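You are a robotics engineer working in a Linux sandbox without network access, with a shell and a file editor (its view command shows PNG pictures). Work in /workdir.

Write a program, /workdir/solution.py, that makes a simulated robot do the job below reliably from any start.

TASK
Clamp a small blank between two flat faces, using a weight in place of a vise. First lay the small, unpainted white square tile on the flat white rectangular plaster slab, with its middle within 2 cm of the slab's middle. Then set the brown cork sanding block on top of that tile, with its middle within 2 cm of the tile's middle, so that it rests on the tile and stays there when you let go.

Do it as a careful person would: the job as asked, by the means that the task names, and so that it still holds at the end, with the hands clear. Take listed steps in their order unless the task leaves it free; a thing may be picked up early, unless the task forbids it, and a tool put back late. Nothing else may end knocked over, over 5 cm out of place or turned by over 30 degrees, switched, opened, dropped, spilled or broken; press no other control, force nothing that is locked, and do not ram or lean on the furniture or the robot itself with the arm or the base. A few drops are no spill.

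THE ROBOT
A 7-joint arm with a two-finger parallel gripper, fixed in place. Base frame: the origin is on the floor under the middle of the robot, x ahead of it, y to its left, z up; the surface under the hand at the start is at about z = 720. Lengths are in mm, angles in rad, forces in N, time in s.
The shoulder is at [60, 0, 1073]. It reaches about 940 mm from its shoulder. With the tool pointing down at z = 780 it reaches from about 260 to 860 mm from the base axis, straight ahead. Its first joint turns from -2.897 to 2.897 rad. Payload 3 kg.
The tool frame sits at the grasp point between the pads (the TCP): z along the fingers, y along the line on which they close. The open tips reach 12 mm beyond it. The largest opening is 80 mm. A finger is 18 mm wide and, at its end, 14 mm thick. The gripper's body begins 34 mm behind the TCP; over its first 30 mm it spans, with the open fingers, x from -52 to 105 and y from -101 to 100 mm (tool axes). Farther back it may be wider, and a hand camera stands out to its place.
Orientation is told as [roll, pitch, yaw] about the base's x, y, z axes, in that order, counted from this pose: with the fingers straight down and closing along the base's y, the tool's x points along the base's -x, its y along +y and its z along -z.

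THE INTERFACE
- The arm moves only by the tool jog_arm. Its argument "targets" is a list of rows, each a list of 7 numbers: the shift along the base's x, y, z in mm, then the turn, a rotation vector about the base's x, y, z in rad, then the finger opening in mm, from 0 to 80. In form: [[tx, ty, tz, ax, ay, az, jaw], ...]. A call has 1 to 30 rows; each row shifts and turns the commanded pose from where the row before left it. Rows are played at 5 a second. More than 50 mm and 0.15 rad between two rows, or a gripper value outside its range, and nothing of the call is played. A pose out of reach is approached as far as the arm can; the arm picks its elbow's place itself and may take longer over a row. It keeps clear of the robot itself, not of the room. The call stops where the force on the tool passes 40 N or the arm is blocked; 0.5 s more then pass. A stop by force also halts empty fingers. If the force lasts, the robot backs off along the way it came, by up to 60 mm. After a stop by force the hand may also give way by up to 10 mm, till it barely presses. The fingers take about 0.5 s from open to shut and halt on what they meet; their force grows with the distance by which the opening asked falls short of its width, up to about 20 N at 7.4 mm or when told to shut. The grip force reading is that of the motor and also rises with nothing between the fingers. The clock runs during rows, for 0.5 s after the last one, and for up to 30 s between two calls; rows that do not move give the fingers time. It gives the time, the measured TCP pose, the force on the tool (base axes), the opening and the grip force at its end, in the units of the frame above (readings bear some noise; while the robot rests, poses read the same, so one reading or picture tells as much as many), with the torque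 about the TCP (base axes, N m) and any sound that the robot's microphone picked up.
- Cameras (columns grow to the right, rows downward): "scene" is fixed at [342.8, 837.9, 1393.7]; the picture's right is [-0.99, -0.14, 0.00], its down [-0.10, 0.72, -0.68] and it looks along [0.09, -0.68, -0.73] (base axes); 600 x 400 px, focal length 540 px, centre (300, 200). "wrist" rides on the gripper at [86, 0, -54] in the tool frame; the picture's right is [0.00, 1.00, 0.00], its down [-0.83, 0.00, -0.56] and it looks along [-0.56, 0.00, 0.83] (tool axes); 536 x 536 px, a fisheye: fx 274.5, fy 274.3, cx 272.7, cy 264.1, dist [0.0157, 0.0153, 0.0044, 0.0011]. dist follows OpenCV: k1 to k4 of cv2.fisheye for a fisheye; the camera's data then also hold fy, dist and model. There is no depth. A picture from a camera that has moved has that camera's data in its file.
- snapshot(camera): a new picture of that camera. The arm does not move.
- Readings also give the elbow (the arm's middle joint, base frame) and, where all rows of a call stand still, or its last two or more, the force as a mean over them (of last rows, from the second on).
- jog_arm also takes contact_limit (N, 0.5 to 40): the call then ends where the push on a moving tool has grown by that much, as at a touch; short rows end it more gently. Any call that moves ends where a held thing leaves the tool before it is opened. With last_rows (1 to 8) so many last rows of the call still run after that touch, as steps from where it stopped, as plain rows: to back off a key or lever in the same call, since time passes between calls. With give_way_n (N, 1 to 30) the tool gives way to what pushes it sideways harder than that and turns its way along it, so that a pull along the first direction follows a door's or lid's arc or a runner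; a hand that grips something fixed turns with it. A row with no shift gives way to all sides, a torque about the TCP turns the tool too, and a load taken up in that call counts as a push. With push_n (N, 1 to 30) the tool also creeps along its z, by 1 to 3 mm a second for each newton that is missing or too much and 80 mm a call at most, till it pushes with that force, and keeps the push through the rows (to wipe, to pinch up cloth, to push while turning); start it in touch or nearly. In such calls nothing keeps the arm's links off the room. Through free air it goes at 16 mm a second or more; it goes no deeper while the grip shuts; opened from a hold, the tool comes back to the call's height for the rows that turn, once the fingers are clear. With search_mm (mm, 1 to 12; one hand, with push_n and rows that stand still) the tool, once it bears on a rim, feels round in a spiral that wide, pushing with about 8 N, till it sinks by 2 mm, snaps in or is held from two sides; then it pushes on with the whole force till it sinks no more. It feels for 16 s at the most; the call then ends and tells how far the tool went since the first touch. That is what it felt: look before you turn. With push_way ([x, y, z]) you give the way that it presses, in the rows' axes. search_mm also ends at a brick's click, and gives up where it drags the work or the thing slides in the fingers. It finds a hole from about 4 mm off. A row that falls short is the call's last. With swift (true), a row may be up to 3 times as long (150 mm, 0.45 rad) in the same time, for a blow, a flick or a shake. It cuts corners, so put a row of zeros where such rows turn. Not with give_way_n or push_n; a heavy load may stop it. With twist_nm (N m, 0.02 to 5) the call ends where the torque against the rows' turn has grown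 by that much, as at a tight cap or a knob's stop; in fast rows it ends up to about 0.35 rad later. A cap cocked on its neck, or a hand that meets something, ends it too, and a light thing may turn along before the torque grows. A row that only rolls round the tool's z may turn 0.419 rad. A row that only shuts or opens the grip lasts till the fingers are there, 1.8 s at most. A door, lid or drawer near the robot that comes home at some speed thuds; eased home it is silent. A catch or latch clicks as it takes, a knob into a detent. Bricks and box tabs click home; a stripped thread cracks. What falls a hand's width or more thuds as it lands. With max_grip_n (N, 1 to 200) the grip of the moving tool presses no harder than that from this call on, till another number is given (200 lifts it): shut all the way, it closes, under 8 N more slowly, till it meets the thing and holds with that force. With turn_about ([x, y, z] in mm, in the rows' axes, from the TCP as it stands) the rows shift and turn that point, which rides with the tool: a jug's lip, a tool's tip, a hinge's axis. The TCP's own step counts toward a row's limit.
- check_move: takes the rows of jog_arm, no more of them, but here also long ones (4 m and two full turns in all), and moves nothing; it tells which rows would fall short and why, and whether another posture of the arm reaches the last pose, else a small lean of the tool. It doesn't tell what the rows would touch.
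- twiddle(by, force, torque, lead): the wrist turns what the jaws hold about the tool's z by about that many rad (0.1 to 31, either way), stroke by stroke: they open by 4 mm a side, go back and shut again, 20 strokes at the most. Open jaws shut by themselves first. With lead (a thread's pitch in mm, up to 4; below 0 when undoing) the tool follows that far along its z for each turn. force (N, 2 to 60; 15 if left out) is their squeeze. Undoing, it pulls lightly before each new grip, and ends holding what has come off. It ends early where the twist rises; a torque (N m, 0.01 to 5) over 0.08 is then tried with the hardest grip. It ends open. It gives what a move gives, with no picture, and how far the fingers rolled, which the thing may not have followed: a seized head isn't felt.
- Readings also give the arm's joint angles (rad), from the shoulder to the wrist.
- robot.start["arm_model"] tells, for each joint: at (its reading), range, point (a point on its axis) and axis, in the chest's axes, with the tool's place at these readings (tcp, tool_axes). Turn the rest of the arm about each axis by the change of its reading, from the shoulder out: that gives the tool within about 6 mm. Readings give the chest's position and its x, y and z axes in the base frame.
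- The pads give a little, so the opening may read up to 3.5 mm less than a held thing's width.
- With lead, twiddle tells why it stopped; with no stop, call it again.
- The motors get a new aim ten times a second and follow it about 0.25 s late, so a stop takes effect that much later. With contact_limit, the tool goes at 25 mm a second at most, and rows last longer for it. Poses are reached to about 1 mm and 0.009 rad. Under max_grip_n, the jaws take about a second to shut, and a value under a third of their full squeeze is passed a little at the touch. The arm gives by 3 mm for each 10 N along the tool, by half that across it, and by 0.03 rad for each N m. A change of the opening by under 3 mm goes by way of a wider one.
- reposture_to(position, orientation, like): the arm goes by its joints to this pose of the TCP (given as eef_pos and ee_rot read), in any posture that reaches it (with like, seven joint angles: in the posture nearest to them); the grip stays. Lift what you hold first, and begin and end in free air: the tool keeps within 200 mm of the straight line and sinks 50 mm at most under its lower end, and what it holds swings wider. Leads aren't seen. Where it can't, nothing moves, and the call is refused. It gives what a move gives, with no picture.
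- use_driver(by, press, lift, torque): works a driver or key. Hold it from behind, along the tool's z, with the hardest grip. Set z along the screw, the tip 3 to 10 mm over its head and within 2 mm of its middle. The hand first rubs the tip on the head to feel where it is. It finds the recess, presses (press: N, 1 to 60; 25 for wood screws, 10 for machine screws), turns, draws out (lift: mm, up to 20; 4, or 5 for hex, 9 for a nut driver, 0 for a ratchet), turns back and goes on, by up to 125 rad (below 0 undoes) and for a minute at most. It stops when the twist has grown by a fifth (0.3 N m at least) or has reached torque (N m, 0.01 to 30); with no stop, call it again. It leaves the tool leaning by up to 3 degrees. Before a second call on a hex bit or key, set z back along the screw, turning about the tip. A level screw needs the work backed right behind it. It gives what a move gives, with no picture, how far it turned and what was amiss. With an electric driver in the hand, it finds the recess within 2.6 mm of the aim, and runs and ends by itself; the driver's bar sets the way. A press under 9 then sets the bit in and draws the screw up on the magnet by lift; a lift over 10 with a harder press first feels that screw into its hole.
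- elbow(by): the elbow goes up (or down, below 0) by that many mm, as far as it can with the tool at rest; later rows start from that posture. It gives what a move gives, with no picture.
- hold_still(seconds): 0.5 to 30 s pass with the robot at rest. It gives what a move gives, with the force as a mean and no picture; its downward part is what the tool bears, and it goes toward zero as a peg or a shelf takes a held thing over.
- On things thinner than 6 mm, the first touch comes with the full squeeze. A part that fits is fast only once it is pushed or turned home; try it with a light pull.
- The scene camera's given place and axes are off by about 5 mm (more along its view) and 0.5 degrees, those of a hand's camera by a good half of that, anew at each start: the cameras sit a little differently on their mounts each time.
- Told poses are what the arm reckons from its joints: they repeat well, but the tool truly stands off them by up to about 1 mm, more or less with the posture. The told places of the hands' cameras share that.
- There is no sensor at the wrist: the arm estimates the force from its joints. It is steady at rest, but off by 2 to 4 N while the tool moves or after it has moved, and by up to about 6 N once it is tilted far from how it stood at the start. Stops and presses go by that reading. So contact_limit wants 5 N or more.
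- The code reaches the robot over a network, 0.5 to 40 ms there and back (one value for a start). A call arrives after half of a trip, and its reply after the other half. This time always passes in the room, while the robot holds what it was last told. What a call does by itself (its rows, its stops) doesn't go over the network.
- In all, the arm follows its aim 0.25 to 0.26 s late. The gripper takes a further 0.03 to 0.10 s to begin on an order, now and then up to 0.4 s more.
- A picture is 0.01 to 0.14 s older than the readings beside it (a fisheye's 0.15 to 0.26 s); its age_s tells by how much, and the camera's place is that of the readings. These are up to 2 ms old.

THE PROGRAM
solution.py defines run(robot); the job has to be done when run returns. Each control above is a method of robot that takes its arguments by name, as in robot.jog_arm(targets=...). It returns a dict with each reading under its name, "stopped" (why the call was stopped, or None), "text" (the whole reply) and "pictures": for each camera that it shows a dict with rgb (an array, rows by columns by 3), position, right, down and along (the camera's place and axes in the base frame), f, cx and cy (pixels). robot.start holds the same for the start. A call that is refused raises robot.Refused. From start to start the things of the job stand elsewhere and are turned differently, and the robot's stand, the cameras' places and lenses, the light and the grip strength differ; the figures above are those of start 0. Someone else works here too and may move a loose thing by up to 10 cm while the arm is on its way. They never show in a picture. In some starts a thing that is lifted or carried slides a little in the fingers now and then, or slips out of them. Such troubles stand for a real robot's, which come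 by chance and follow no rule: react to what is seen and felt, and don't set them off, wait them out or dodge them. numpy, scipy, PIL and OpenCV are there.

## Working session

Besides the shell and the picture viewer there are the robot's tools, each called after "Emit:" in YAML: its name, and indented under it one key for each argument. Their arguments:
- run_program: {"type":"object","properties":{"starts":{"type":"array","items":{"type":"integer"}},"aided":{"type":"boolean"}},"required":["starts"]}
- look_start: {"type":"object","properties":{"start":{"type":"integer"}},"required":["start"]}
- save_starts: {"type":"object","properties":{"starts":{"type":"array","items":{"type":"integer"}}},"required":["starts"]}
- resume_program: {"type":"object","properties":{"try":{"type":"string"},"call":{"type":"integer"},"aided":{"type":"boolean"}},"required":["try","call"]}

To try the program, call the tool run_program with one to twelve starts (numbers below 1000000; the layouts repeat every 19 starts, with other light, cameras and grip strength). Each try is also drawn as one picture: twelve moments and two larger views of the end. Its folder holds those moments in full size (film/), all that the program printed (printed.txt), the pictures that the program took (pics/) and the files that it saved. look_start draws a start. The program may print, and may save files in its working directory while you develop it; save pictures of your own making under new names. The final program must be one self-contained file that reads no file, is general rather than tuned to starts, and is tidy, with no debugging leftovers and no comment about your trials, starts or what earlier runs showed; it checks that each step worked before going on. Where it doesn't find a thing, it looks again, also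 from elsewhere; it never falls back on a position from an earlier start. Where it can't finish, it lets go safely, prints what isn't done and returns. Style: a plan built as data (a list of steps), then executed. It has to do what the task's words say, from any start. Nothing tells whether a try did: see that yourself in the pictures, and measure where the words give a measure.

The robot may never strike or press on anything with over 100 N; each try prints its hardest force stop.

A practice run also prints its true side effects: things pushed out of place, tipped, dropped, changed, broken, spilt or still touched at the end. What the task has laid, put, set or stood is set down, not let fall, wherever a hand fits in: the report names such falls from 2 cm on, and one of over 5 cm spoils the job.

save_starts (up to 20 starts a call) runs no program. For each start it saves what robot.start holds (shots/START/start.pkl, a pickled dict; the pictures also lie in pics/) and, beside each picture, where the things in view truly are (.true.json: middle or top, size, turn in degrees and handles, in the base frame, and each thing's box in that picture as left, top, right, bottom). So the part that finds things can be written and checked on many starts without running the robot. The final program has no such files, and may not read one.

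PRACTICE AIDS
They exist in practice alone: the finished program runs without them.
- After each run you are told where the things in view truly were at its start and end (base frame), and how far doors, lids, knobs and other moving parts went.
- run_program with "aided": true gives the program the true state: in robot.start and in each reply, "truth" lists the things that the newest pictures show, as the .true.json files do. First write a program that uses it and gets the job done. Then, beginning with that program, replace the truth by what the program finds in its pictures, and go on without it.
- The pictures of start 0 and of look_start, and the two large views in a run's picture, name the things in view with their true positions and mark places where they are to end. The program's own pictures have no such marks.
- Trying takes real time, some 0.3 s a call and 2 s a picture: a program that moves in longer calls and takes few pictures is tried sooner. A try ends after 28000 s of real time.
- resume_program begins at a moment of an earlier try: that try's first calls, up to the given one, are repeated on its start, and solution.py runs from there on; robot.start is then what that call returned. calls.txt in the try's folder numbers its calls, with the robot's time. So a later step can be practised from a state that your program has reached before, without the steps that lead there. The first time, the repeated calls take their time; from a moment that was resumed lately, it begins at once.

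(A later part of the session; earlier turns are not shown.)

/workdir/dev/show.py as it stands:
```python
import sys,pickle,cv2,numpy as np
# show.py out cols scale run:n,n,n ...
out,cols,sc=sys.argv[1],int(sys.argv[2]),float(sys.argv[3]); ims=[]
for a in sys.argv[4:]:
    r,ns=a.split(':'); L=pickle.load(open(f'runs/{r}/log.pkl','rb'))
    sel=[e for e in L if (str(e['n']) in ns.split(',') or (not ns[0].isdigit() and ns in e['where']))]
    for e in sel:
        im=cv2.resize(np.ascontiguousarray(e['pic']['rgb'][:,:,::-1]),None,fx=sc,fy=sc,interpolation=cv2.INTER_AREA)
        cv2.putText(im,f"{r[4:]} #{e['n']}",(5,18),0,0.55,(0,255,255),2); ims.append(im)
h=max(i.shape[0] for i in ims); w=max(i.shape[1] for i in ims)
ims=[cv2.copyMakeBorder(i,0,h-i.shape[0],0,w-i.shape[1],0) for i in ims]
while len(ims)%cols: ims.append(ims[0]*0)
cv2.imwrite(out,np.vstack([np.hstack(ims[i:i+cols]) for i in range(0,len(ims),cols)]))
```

Emit:
run_program:
  starts: [1,12,13,18,19,20,21,22,23,24,25,26]
  aided: true

```text
start 1: the program ran to its end; ended at 95 s after 57 calls; force stops 0; side effects: none; picture: runs/006_start1/film.png
truly, at the start (base frame, mm): blank tile middle [781.0, 255.0, 727.0], turned -59.0 degrees; plaster plaque middle [577.0, 400.0, 727.0], turned -31.0 degrees; sanding block middle [385.0, 233.0, 735.0], turned 125.0 degrees; casting tray middle [686.0, 21.0, 732.0], turned 45.0 degrees
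truly, at the end (base frame, mm): plaster plaque middle [577.0, 400.0, 727.0], turned -31.0 degrees; sanding block middle [576.0, 399.0, 763.0], turned 149.0 degrees; paint pot cap middle [728.0, 474.0, 757.0], turned 45.0 degrees; paint pot middle [728.0, 474.0, 740.0], turned 45.0 degrees; paint pot cap middle [799.0, 495.0, 757.0], turned 75.0 degrees; paint pot middle [799.0, 495.0, 740.0], turned 75.0 degrees; paint pot cap middle [799.0, 573.0, 757.0], turned 105.0 degrees; paint pot middle [799.0, 573.0, 740.0], turned 105.0 degrees; paint pot cap middle [877.0, 594.0, 757.0], turned 135.0 degrees; paint pot middle [877.0, 594.0, 740.0], turned 135.0 degrees; blank dish middle [843.0, 160.0, 734.0], turned 51.0 degrees; flattened carton middle [952.0, 347.0, 722.0], turned 45.0 degrees; casting tray middle [686.0, 21.0, 732.0], turned 45.0 degrees; newspaper middle [989.0, 359.0, 726.0], its own corners [[956.0, 251.0, 724.0], [1101.0, 373.0, 722.0], [1021.0, 468.0, 729.0], [903.0, 323.0, 756.0]], 94% lying open; glue bottle cap middle [990.0, 549.0, 802.0], turned -165.0 degrees; tissue middle [1003.0, 351.0, 725.0], its own corners [[981.0, 311.0, 725.0], [1045.0, 367.0, 724.0], [1024.0, 391.0, 725.0], [960.0, 335.0, 725.0]], 100% lying open
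Could not pick up the tile: the fingers closed to 0 mm, not on the tile's sides.
The tile rests on the slab, 1 mm from its middle.
The block rests on the tile, 1 mm from its middle.
Done: the tile is clamped between the slab and the block.

start 12: the program ran to its end; ended at 81 s after 47 calls; force stops 0; side effects: none; picture: runs/006_start12/film.png
truly, at the start (base frame, mm): blank tile middle [579.0, 391.0, 727.0], turned 155.0 degrees; plaster plaque middle [697.0, 316.0, 727.0], turned 133.0 degrees; sanding block middle [459.0, 43.0, 735.0], turned 125.0 degrees; casting tray middle [686.0, 21.0, 732.0], turned 45.0 degrees
truly, at the end (base frame, mm): plaster plaque middle [697.0, 316.0, 727.0], turned 133.0 degrees; sanding block middle [696.0, 315.0, 763.0], turned 133.0 degrees; paint pot cap middle [728.0, 474.0, 757.0], turned 45.0 degrees; paint pot middle [728.0, 474.0, 740.0], turned 45.0 degrees; paint pot cap middle [799.0, 495.0, 757.0], turned 75.0 degrees; paint pot middle [799.0, 495.0, 740.0], turned 75.0 degrees; blank dish middle [843.0, 160.0, 734.0], turned 51.0 degrees; flattened carton middle [953.0, 347.0, 722.0], turned 45.0 degrees; paint pot middle [799.0, 573.0, 740.0], turned 105.0 degrees; casting tray middle [686.0, 21.0, 732.0], turned 45.0 degrees; newspaper middle [989.0, 358.0, 726.0], its own corners [[956.0, 250.0, 724.0], [1101.0, 373.0, 722.0], [1021.0, 468.0, 729.0], [903.0, 322.0, 756.0]], 94% lying open; tissue middle [1003.0, 351.0, 725.0], its own corners [[981.0, 311.0, 725.0], [1045.0, 366.0, 724.0], [1024.0, 390.0, 725.0], [960.0, 335.0, 725.0]], 100% lying open; paint pot middle [877.0, 594.0, 740.0], turned 135.0 degrees; glue bottle middle [990.0, 549.0, 761.0], turned -165.0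 degrees; bubble wrap middle [1083.0, 315.0, 724.0], its own corners [[1059.0, 265.0, 739.0], [1123.0, 341.0, 735.0], [1104.0, 364.0, 738.0], [1041.0, 289.0, 735.0]], 90% lying open; paint pot cap middle [1030.0, 559.0, 763.0], turned 145.0 degrees
The tile rests on the slab, 2 mm from its middle.
The block rests on the tile, 0 mm from its middle.
Done: the tile is clamped between the slab and the block.

start 13: the program ran to its end; ended at 100 s after 57 calls; force stops 0; side effects: none; picture: runs/006_start13/film.png
truly, at the start (base frame, mm): blank tile middle [598.0, 215.0, 727.0], turned -113.0 degrees; plaster plaque middle [569.0, 505.0, 727.0], turned -56.0 degrees; sanding block middle [725.0, 327.0, 735.0], turned 125.0 degrees; casting tray middle [686.0, 21.0, 732.0], turned 45.0 degrees
truly, at the end (base frame, mm): plaster plaque middle [569.0, 505.0, 727.0], turned -56.0 degrees; sanding block middle [568.0, 505.0, 763.0], turned 123.0 degrees; paint pot cap middle [728.0, 474.0, 757.0], turned 45.0 degrees; paint pot middle [728.0, 474.0, 740.0], turned 45.0 degrees; paint pot cap middle [799.0, 495.0, 757.0], turned 75.0 degrees; paint pot middle [799.0, 495.0, 740.0], turned 75.0 degrees; paint pot cap middle [799.0, 573.0, 757.0], turned 105.0 degrees; paint pot middle [799.0, 573.0, 740.0], turned 105.0 degrees; paint pot middle [877.0, 594.0, 740.0], turned 135.0 degrees; flattened carton middle [952.0, 347.0, 722.0], turned 45.0 degrees
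Could not pick up the tile: the fingers closed to 0 mm, not on the tile's sides.
The tile rests on the slab, 4 mm from its middle.
The block rests on the tile, 0 mm from its middle.
Done: the tile is clamped between the slab and the block.

start 18: the program ran to its end; ended at 75 s after 46 calls; force stops 0; side effects: none; picture: runs/006_start18/film.png
truly, at the start (base frame, mm): blank tile middle [730.0, 254.0, 727.0], turned 105.0 degrees; plaster plaque middle [495.0, 447.0, 727.0], turned 173.0 degrees; sanding block middle [637.0, 221.0, 735.0], turned 125.0 degrees
truly, at the end (base frame, mm): plaster plaque middle [495.0, 447.0, 727.0], turned 173.0 degrees; sanding block middle [493.0, 447.0, 763.0], turned 173.0 degrees; paint pot cap middle [764.0, 509.0, 757.0], turned 45.0 degrees; paint pot middle [764.0, 509.0, 740.0], turned 45.0 degrees; paint pot cap middle [834.0, 530.0, 757.0], turned 75.0 degrees; paint pot middle [834.0, 530.0, 740.0], turned 75.0 degrees; paint pot cap middle [835.0, 608.0, 757.0], turned 105.0 degrees; paint pot middle [835.0, 608.0, 740.0], turned 105.0 degrees
The tile rests on the slab, 0 mm from its middle.
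The block rests on the tile, 1 mm from its middle.
Done: the tile is clamped between the slab and the block.

start 19: the program ran to its end; ended at 92 s after 58 calls; force stops 0; side effects: none; picture: runs/006_start19/film.png
truly, at the start (base frame, mm): blank tile middle [680.0, 281.0, 727.0], turned -138.0 degrees; plaster plaque middle [549.0, 448.0, 727.0], turned 38.0 degrees; sanding block middle [373.0, 305.0, 735.0], turned 125.0 degrees; paint pot cap middle [693.0, 509.0, 757.0], turned 45.0 degrees; paint pot middle [693.0, 509.0, 740.0], turned 45.0 degrees
truly, at the end (base frame, mm): plaster plaque middle [549.0, 448.0, 727.0], turned 38.0 degrees; sanding block middle [549.0, 446.0, 763.0], turned -142.0 degrees; paint pot cap middle [693.0, 509.0, 757.0], turned 45.0 degrees; paint pot middle [693.0, 509.0, 740.0], turned 45.0 degrees; paint pot cap middle [764.0, 530.0, 757.0], turned 75.0 degrees; paint pot middle [764.0, 530.0, 740.0], turned 75.0 degrees; paint pot cap middle [764.0, 608.0, 757.0], turned 105.0 degrees; paint pot middle [764.0, 608.0, 740.0], turned 105.0 degrees; blank dish middle [807.0, 196.0, 734.0], turned 51.0 degrees; flattened carton middle [917.0, 383.0, 722.0], turned 45.0 degrees; casting tray middle [651.0, 57.0, 732.0], turned 45.0 degrees; newspaper middle [954.0, 394.0, 726.0], its own corners [[921.0, 286.0, 724.0], [1066.0, 409.0, 722.0], [985.0, 504.0, 729.0], [868.0, 358.0, 756.0]], 94% lying open
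The tile rests on the slab, 3 mm from its middle.
Could not pick up the block: the fingers met something on the way down to the block.
The block rests on the tile, 1 mm from its middle.
Done: the tile is clamped between the slab and the block.

start 20: the program ran to its end; ended at 120 s after 66 calls; force stops 0; side effects: none; picture: runs/006_start20/film.png
truly, at the start (base frame, mm): blank tile middle [781.0, 255.0, 727.0], turned -59.0 degrees; plaster plaque middle [577.0, 400.0, 727.0], turned -31.0 degrees; sanding block middle [385.0, 233.0, 735.0], turned 125.0 degrees; casting tray middle [686.0, 21.0, 732.0], turned 45.0 degrees
truly, at the end (base frame, mm): plaster plaque middle [577.0, 400.0, 727.0], turned -31.0 degrees; sanding block middle [574.0, 399.0, 763.0], turned 149.0 degrees; paint pot cap middle [728.0, 474.0, 757.0], turned 45.0 degrees; paint pot middle [728.0, 474.0, 740.0], turned 45.0 degrees; paint pot cap middle [799.0, 495.0, 757.0], turned 75.0 degrees; paint pot middle [799.0, 495.0, 740.0], turned 75.0 degrees; paint pot cap middle [799.0, 573.0, 757.0], turned 105.0 degrees; paint pot middle [799.0, 573.0, 740.0], turned 105.0 degrees; paint pot cap middle [877.0, 594.0, 757.0], turned 135.0 degrees; paint pot middle [877.0, 594.0, 740.0], turned 135.0 degrees; blank dish middle [843.0, 160.0, 734.0], turned 51.0 degrees; flattened carton middle [953.0, 347.0, 722.0], turned 45.0 degrees; casting tray middle [686.0, 21.0, 732.0], turned 45.0 degrees; newspaper middle [989.0, 358.0, 726.0], its own corners [[956.0, 250.0, 724.0], [1101.0, 373.0, 722.0], [1021.0, 468.0, 729.0], [903.0, 322.0, 756.0]], 94% lying open; glue bottle cap middle [990.0, 549.0, 802.0], turned -165.0 degrees; tissue middle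 [1003.0, 351.0, 725.0], its own corners [[981.0, 311.0, 725.0], [1045.0, 366.0, 724.0], [1024.0, 390.0, 725.0], [960.0, 335.0, 725.0]], 100% lying open
The tile rests on the slab, 1 mm from its middle.
Could not pick up the block: it slipped out of the fingers.
The block rests on the tile, 1 mm from its middle.
Done: the tile is clamped between the slab and the block.

start 21: the program ran to its end; ended at 248 s after 97 calls; force stops 0; side effects: none; picture: runs/006_start21/film.png
truly, at the start (base frame, mm): blank tile middle [404.0, -148.0, 727.0], turned -87.0 degrees; plaster plaque middle [645.0, -67.0, 727.0], turned -112.0 degrees; sanding block middle [510.0, -157.0, 735.0], turned 80.0 degrees; casting tray middle [450.0, -470.0, 732.0], turned 0.0 degrees; blank dish middle [659.0, -482.0, 734.0], turned 6.0 degrees
truly, at the end (base frame, mm): blank tile middle [335.0, -244.0, 734.0], turned -92.0 degrees; plaster plaque middle [645.0, -67.0, 727.0], turned -112.0 degrees; sanding block middle [510.0, -157.0, 735.0], turned 80.0 degrees; blank dish middle [659.0, -482.0, 734.0], turned 6.0 degrees; flattened carton middle [869.0, -428.0, 722.0], turned 0.0 degrees; newspaper middle [903.0, -446.0, 726.0], its own corners [[803.0, -499.0, 724.0], [992.0, -515.0, 722.0], [1003.0, -391.0, 729.0], [817.0, -410.0, 756.0]], 94% lying open; tissue middle [907.0, -461.0, 725.0], its own corners [[864.0, -474.0, 725.0], [948.0, -480.0, 724.0], [950.0, -448.0, 725.0], [866.0, -442.0, 725.0]], 100% lying open; paint pot cap middle [800.0, -180.0, 757.0], turned 0.0 degrees; paint pot cap middle [865.0, -215.0, 757.0], turned 30.0 degrees; paint pot middle [800.0, -180.0, 740.0], turned 0.0 degrees; paint pot middle [865.0, -215.0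, 740.0], turned 30.0 degrees; casting tray middle [450.0, -470.0, 732.0], turned 0.0 degrees; bubble wrap middle [938.0, -543.0, 724.0], its own corners [[887.0, -561.0, 739.0], [985.0, -552.0, 735.0], [988.0, -523.0, 738.0], [891.0, -532.0, 735.0]], 90% lying open; glue bottle cap middle [1039.0, -311.0, 802.0], turned 150.0 degrees; glue bottle middle [1039.0, -311.0, 761.0], turned 150.0 degrees; paint pot cap middle [990.0, -200.0, 757.0], turned 90.0 degrees
Could not pick up the tile: the fingers closed to 0 mm, not on the tile's sides.
Could not pick up the tile: it slipped out of the fingers.
Could not pick up the tile: the tile is nowhere to be seen.
Could not pick up the tile: no grasp of the tile is within reach.
Could not pick up the tile: the tile is nowhere to be seen.
Not done: pick up the tile; lay the tile on the slab; check the tile; pick up the block; set the block on the tile; check the block.

start 22: the program ran to its end; ended at 81 s after 47 calls; force stops 0; side effects: none; picture: runs/006_start22/film.png
truly, at the start (base frame, mm): blank tile middle [511.0, 71.0, 727.0], turned 171.0 degrees; plaster plaque middle [723.0, 311.0, 727.0], turned 60.0 degrees; sanding block middle [443.0, 289.0, 735.0], turned 125.0 degrees; casting tray middle [721.0, -14.0, 732.0], turned 45.0 degrees
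truly, at the end (base frame, mm): plaster plaque middle [723.0, 311.0, 727.0], turned 60.0 degrees; sanding block middle [723.0, 312.0, 763.0], turned 120.0 degrees; paint pot cap middle [764.0, 438.0, 757.0], turned 45.0 degrees; paint pot middle [764.0, 438.0, 740.0], turned 45.0 degrees; paint pot cap middle [834.0, 460.0, 757.0], turned 75.0 degrees; paint pot middle [834.0, 460.0, 740.0], turned 75.0 degrees; blank dish middle [878.0, 125.0, 734.0], turned 51.0 degrees; paint pot cap middle [834.0, 537.0, 757.0], turned 105.0 degrees; paint pot middle [834.0, 537.0, 740.0], turned 105.0 degrees; flattened carton middle [988.0, 312.0, 722.0], turned 45.0 degrees; newspaper middle [1025.0, 323.0, 726.0], its own corners [[991.0, 215.0, 724.0], [1136.0, 338.0, 722.0], [1056.0, 433.0, 729.0], [938.0, 287.0, 756.0]], 94% lying open; paint pot middle [912.0, 559.0, 740.0], turned 135.0 degrees; tissue middle [1038.0, 315.0, 725.0], its own corners [[1017.0, 275.0, 725.0], [1081.0, 331.0, 724.0], [1059.0, 355.0, 725.0], [996.0, 300.0, 725.0]], 100% lying open; casting tray middle [721.0, -14.0, 732.0], turned 45.0 degrees; glue bottle middle [1025.0, 514.0, 761.0], turned -165.0 degrees; bubble wrap middle [1118.0, 280.0, 724.0], its own corners [[1094.0, 230.0, 739.0], [1158.0, 306.0, 735.0], [1139.0, 329.0, 738.0], [1076.0, 254.0, 735.0]], 90% lying open
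The tile rests on the slab, 2 mm from its middle.
The block rests on the tile, 0 mm from its middle.
Done: the tile is clamped between the slab and the block.

start 23: the program ran to its end; ended at 74 s after 46 calls; force stops 0; side effects: none; picture: runs/006_start23/film.png
truly, at the start (base frame, mm): blank tile middle [439.0, 224.0, 727.0], turned 33.0 degrees; plaster plaque middle [555.0, 351.0, 727.0], turned -118.0 degrees; sanding block middle [514.0, 518.0, 735.0], turned 125.0 degrees; casting tray middle [651.0, 56.0, 732.0], turned 45.0 degrees; blank dish middle [807.0, 196.0, 734.0], turned 51.0 degrees
truly, at the end (base frame, mm): plaster plaque middle [555.0, 351.0, 727.0], turned -118.0 degrees; sanding block middle [556.0, 352.0, 763.0], turned 62.0 degrees; paint pot cap middle [693.0, 509.0, 757.0], turned 45.0 degrees; paint pot middle [693.0, 509.0, 740.0], turned 45.0 degrees; paint pot cap middle [764.0, 530.0, 757.0], turned 75.0 degrees; paint pot middle [764.0, 530.0, 740.0], turned 75.0 degrees; blank dish middle [807.0, 196.0, 734.0], turned 51.0 degrees; casting tray middle [651.0, 56.0, 732.0], turned 45.0 degrees; paint pot cap middle [764.0, 608.0, 757.0], turned 105.0 degrees; paint pot middle [764.0, 608.0, 740.0], turned 105.0 degrees; flattened carton middle [917.0, 382.0, 722.0], turned 45.0 degrees; paint pot cap middle [842.0, 629.0, 757.0], turned 135.0 degrees; paint pot middle [842.0, 629.0, 740.0], turned 135.0 degrees; newspaper middle [954.0, 394.0, 726.0], its own corners [[921.0, 286.0, 724.0], [1066.0, 408.0, 722.0], [985.0, 503.0, 729.0], [868.0, 358.0, 756.0]], 94% lying open; tissue middle [967.0, 386.0, 725.0], its own corners [[946.0, 346.0, 725.0], [1010.0, 402.0, 724.0], [989.0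, 426.0, 725.0], [925.0, 370.0, 725.0]], 100% lying open
The tile rests on the slab, 4 mm from its middle.
The block rests on the tile, 1 mm from its middle.
Done: the tile is clamped between the slab and the block.

start 24: the program ran to its end; ended at 79 s after 46 calls; force stops 0; side effects: none; picture: runs/006_start24/film.png
truly, at the start (base frame, mm): blank tile middle [608.0, 206.0, 727.0], turned 117.0 degrees; plaster plaque middle [387.0, 296.0, 727.0], turned -163.0 degrees; sanding block middle [415.0, 78.0, 735.0], turned 125.0 degrees; casting tray middle [651.0, 57.0, 732.0], turned 45.0 degrees
truly, at the end (base frame, mm): plaster plaque middle [388.0, 296.0, 727.0], turned -163.0 degrees; sanding block middle [391.0, 298.0, 763.0], turned -163.0 degrees; casting tray middle [651.0, 57.0, 732.0], turned 45.0 degrees
The tile rests on the slab, 2 mm from its middle.
The block rests on the tile, 1 mm from its middle.
Done: the tile is clamped between the slab and the block.

start 25: the program ran to its end; ended at 84 s after 46 calls; force stops 0; side effects: none; picture: runs/006_start25/film.png
truly, at the start (base frame, mm): blank tile middle [296.0, 768.0, 727.0], turned 95.0 degrees; plaster plaque middle [117.0, 773.0, 727.0], turned -17.0 degrees; sanding block middle [331.0, 428.0, 735.0], turned 170.0 degrees
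truly, at the end (base frame, mm): plaster plaque middle [117.0, 773.0, 727.0], turned -17.0 degrees; sanding block middle [117.0, 771.0, 763.0], turned 163.0 degrees; paint pot cap middle [230.0, 800.0, 757.0], turned 90.0 degrees; paint pot middle [230.0, 800.0, 740.0], turned 90.0 degrees; paint pot cap middle [265.0, 865.0, 757.0], turned 120.0 degrees; paint pot cap middle [210.0, 920.0, 757.0], turned 150.0 degrees; paint pot middle [265.0, 865.0, 740.0], turned 120.0 degrees; paint pot middle [210.0, 920.0, 740.0], turned 150.0 degrees; paint pot cap middle [250.0, 990.0, 757.0], turned -180.0 degrees; paint pot middle [250.0, 990.0, 740.0], turned -180.0 degrees; flattened carton middle [478.0, 869.0, 722.0], turned 90.0 degrees
The tile rests on the slab, 1 mm from its middle.
The block rests on the tile, 1 mm from its middle.
Done: the tile is clamped between the slab and the block.

start 26: the program ran to its end; ended at 87 s after 46 calls; force stops 0; side effects: none; picture: runs/006_start26/film.png
truly, at the start (base frame, mm): blank tile middle [555.0, 428.0, 727.0], turned 137.0 degrees; plaster plaque middle [588.0, 605.0, 727.0], turned -129.0 degrees; sanding block middle [401.0, 491.0, 735.0], turned 125.0 degrees; casting tray middle [651.0, 56.0, 732.0], turned 45.0 degrees
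truly, at the end (base frame, mm): plaster plaque middle [588.0, 605.0, 727.0], turned -129.0 degrees; sanding block middle [589.0, 609.0, 763.0], turned -129.0 degrees; paint pot cap middle [693.0, 509.0, 757.0], turned 45.0 degrees; paint pot middle [693.0, 509.0, 740.0], turned 45.0 degrees; paint pot cap middle [764.0, 608.0, 757.0], turned 105.0 degrees; paint pot cap middle [764.0, 530.0, 757.0], turned 75.0 degrees; paint pot middle [764.0, 608.0, 740.0], turned 105.0 degrees; paint pot middle [764.0, 530.0, 740.0], turned 75.0 degrees; paint pot cap middle [842.0, 629.0, 757.0], turned 135.0 degrees; flattened carton middle [917.0, 382.0, 722.0], turned 45.0 degrees
The tile rests on the slab, 4 mm from its middle.
The block rests on the tile, 1 mm from its middle.
Done: the tile is clamped between the slab and the block.
```

```bash
cd /workdir && grep -v "fit slab" runs/006_start21/trace.txt | sed -n '/closed to 0/,$p' | cut -c1-200 | head -34; grep -A3 -B8 "no grasp" runs/006_start21/trace.txt | cut -c1-200; python dev/show.py dev/a.png 3 1 006_start21:pick/approach/find/look && python - <<'EOF'
import cv2
a=cv2.imread('/workdir/dev/a.png'); cv2.imwrite('/workdir/dev/a.png',a[536:536*2])
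EOF
```

```text
Could not pick up the tile: the fingers closed to 0 mm, not on the tile's sides.
  #10 t24.4 free_hand/let_go/open/follow rows3 [405.1, -151.7, 734.2] [-0.004, 0.002, 0.068] w46.5 F[-1.7, 0.3, 1.9] q4,6,7 [2.707, 0.002, -0.311]  
  #11 t26.3 free_hand/let_go/rise/move/follow rows7 [405.1, -151.7, 850.0] [-0.004, 0.002, 0.068] w46.5 F[-1.9, -1.5, 0.6] q4,6,7 [2.8, 0.349, -0.473]  
  #12 t27.2 pick/approach/find/hover/move/follow rows2 [404.1, -151.6, 850.0] [0.003, -0.002, 0.068] w46.5 F[0.2, -1.8, 0.2] q4,6,7 [2.803, 0.349, -0.497]  
  #13 snap wrist pick/approach/find/look/snapshot
    see tile: [ 373.6 -238.5  727. ] y13 t0.0 s1.00 v1.00 c0.39 err [ 0.6 -3.5  0. ] 0.5 truetilt 0
  #14 t29.5 pick/approach/find/hover/move/follow rows6 [373.8, -238.8, 849.9] [0.003, 0.002, -0.168] w46.5 F[-0.9, -0.7, 0.4] q4,6,7 [2.744, 0.368, -0.487]  
  #15 snap wrist pick/approach/find/look/snapshot
    see tile: [ 372.5 -239.7  727. ] y14 t0.0 s0.97 v1.00 c0.54 err [-0.5 -4.7  0. ] 0.6 truetilt 0
    grasp tile polar [393.85  -0.65 735.     0.89   0.     0.  ] stretch 333 crowd [0.85, 14.9, 0.85, 14.9]
  #16 t31.8 pick/approach/move/follow rows6 [373.0, -238.8, 840.1] [-0.004, 0.005, 0.237] w46.5 F[-0.9, 0.2, -1.5] q4,6,7 [2.745, 0.332, -0.862]  
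  #17 snap wrist pick/approach/look/snapshot
    see tile: [ 373.8 -238.3  727.1] y14 t0.0 s1.00 v1.00 c0.55 err [ 0.8 -3.3  0.1] 0.9 truetilt 0
  #18 t33.5 pick/move/follow rows4 [373.9, -239.3, 790.3] [0.003, 0.0, 0.244] w46.5 F[-1.7, 0.2, -0.9] q4,6,7 [2.714, 0.187, -0.812]  
  #19 t37.8 pick/lower/follow rows19 [373.4, -237.6, 734.9] [-0.002, -0.007, 0.244] w46.5 F[-0.4, 2.4, 0.4] q4,6,7 [2.665, 0.026, -0.777]  
  #20 t39.1 pick/close/follow rows3 [373.5, -237.6, 735.1] [-0.002, -0.007, 0.244] w28.6 F[-0.8, 2.3, 0.5] q4,6,7 [2.665, 0.026, -0.777]  
  #21 snap wrist pick/look/snapshot
  #22 t41.2 pick/rise/move/follow rows4 [373.9, -237.6, 799.9] [0.0, -0.002, 0.244] w0.0 F[-1.8, -0.1, 0.1] q4,6,7 [2.726, 0.209, -0.817] STOP stopped in row 4: the held thing left the tool; the comma
Could not pick up the tile: it slipped out of the fingers.
  #23 t42.5 free_hand/let_go/open/follow rows3 [373.9, -237.6, 799.9] [0.0, -0.002, 0.244] w45.6 F[-1.9, -0.3, 0.2] q4,6,7 [2.726, 0.208, -0.817]  
  #24 t43.8 free_hand/let_go/rise/move/follow rows4 [373.6, -237.2, 849.8] [0.0, -0.002, 0.244] w45.6 F[-0.6, 1.5, 0.6] q4,6,7 [2.749, 0.361, -0.888]  
  #25 t44.8 pick/approach/find/hover/move/follow rows2 [374.5, -238.6, 849.9] [0.0, -0.002, 0.244] w45.6 F[0.1, 0.1, 1.5] q4,6,7 [2.745, 0.363, -0.888]  
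  #26 snap wrist pick/approach/find/look/snapshot
    see tile: 
  #27 t47.2 pick/approach/find/leads/hover/move/follow rows7 [374.0, -238.1, 980.7] [0.0, -0.002, 0.244] w45.6 F[-2.1, -0.8, -0.4] q4,6,7 [2.683, 0.792, -0.941]  
  #28 snap wrist pick/approach/find/leads/look/snapshot
    see tile: [ 343.9 -246.   727.1] y87 t0.0 s0.81 v1.00 c0.28 err [ 8.9 -2.  -6.9] -0.9 truetilt 90 | [ 942.9 -186.5  726.9] y39 t0.0 s0.75 v0.91 c0.28 | [ 878.4 -187.1  727.1] y67 t0.0 s0.69 v1.00 
  #29 t52.6 pick/approach/find/hover/move/follow rows16 [344.2, -246.7, 849.7] [0.002, 0.01, -1.023] w45.6 F[-1.0, 0.8, 1.5] q4,6,7 [2.796, 0.361, 0.295]  
  #30 snap wrist pick/approach/find/look/snapshot
    see slab: 
    see tile: 
  #31 t58.9 pick/approach/find/hover/move/follow rows26 [803.4, -156.5, 849.2] [0.002, -0.005, 0.682] w45.6 F[-0.9, -2.0, 0.5] q4,6,7 [1.189, 1.051, -0.691]  
  #32 snap wrist pick/approach/find/look/snapshot
    see tile: 
  #59 t147.6 pick/approach/find/leads/hover/move/follow rows22 [595.3, -165.5, 980.6] [0.002, 0.002, 0.594] w45.6 F[0.0, 1.4, 0.5] q4,6,7 [2.131, 0.871, -0.824]  
  #60 snap wrist pick/approach/find/leads/look/snapshot
    see tile: [ 814.6 -483.4  727. ] y-2 t0.0 s0.67 v1.00 c0.38 err [ 479.6 -239.4   -7. ] 0.2 truetilt 90
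  #61 t154.3 pick/approach/find/hover/move/follow rows19 [699.9, -410.3, 849.8] [-0.001, 0.002, -0.876] w45.6 F[-2.3, -1.1, 1.6] q4,6,7 [1.194, 1.011, 0.342]  
  #62 snap wrist pick/approach/find/look/snapshot
    fit slab_unmoved slab: moved [0. 0. 0.] inhand [-295.8  177.2 -123.2] [118.6  -0.2   0. ] s0.00 v0.00 c0.00 err [ 1.4 -2.5  0. ] 0.4 truetilt 0
    see slab: 
    see tile: [ 818.7 -482.2  727. ] y-4 t0.0 s0.86 v0.58 c0.47 err [ 483.7 -238.2   -7. ] -1.8 truetilt 90
Could not pick up the tile: no grasp of the tile is within reach.
  #63 t156.2 free_hand/let_go/open/follow rows3 [699.9, -410.1, 850.0] [-0.001, 0.002, -0.876] w45.6 F[-2.7, -0.3, 1.7] q4,6,7 [1.196, 1.009, 0.342]  
  #64 t157.2 pick/approach/find/hover/move/follow rows2 [701.3, -407.8, 850.1] [-0.001, 0.002, -0.876] w45.6 F[-2.0, -0.3, 1.9] q4,6,7 [1.196, 1.009, 0.346]  
  #65 snap wrist pick/approach/find/look/snapshot
```

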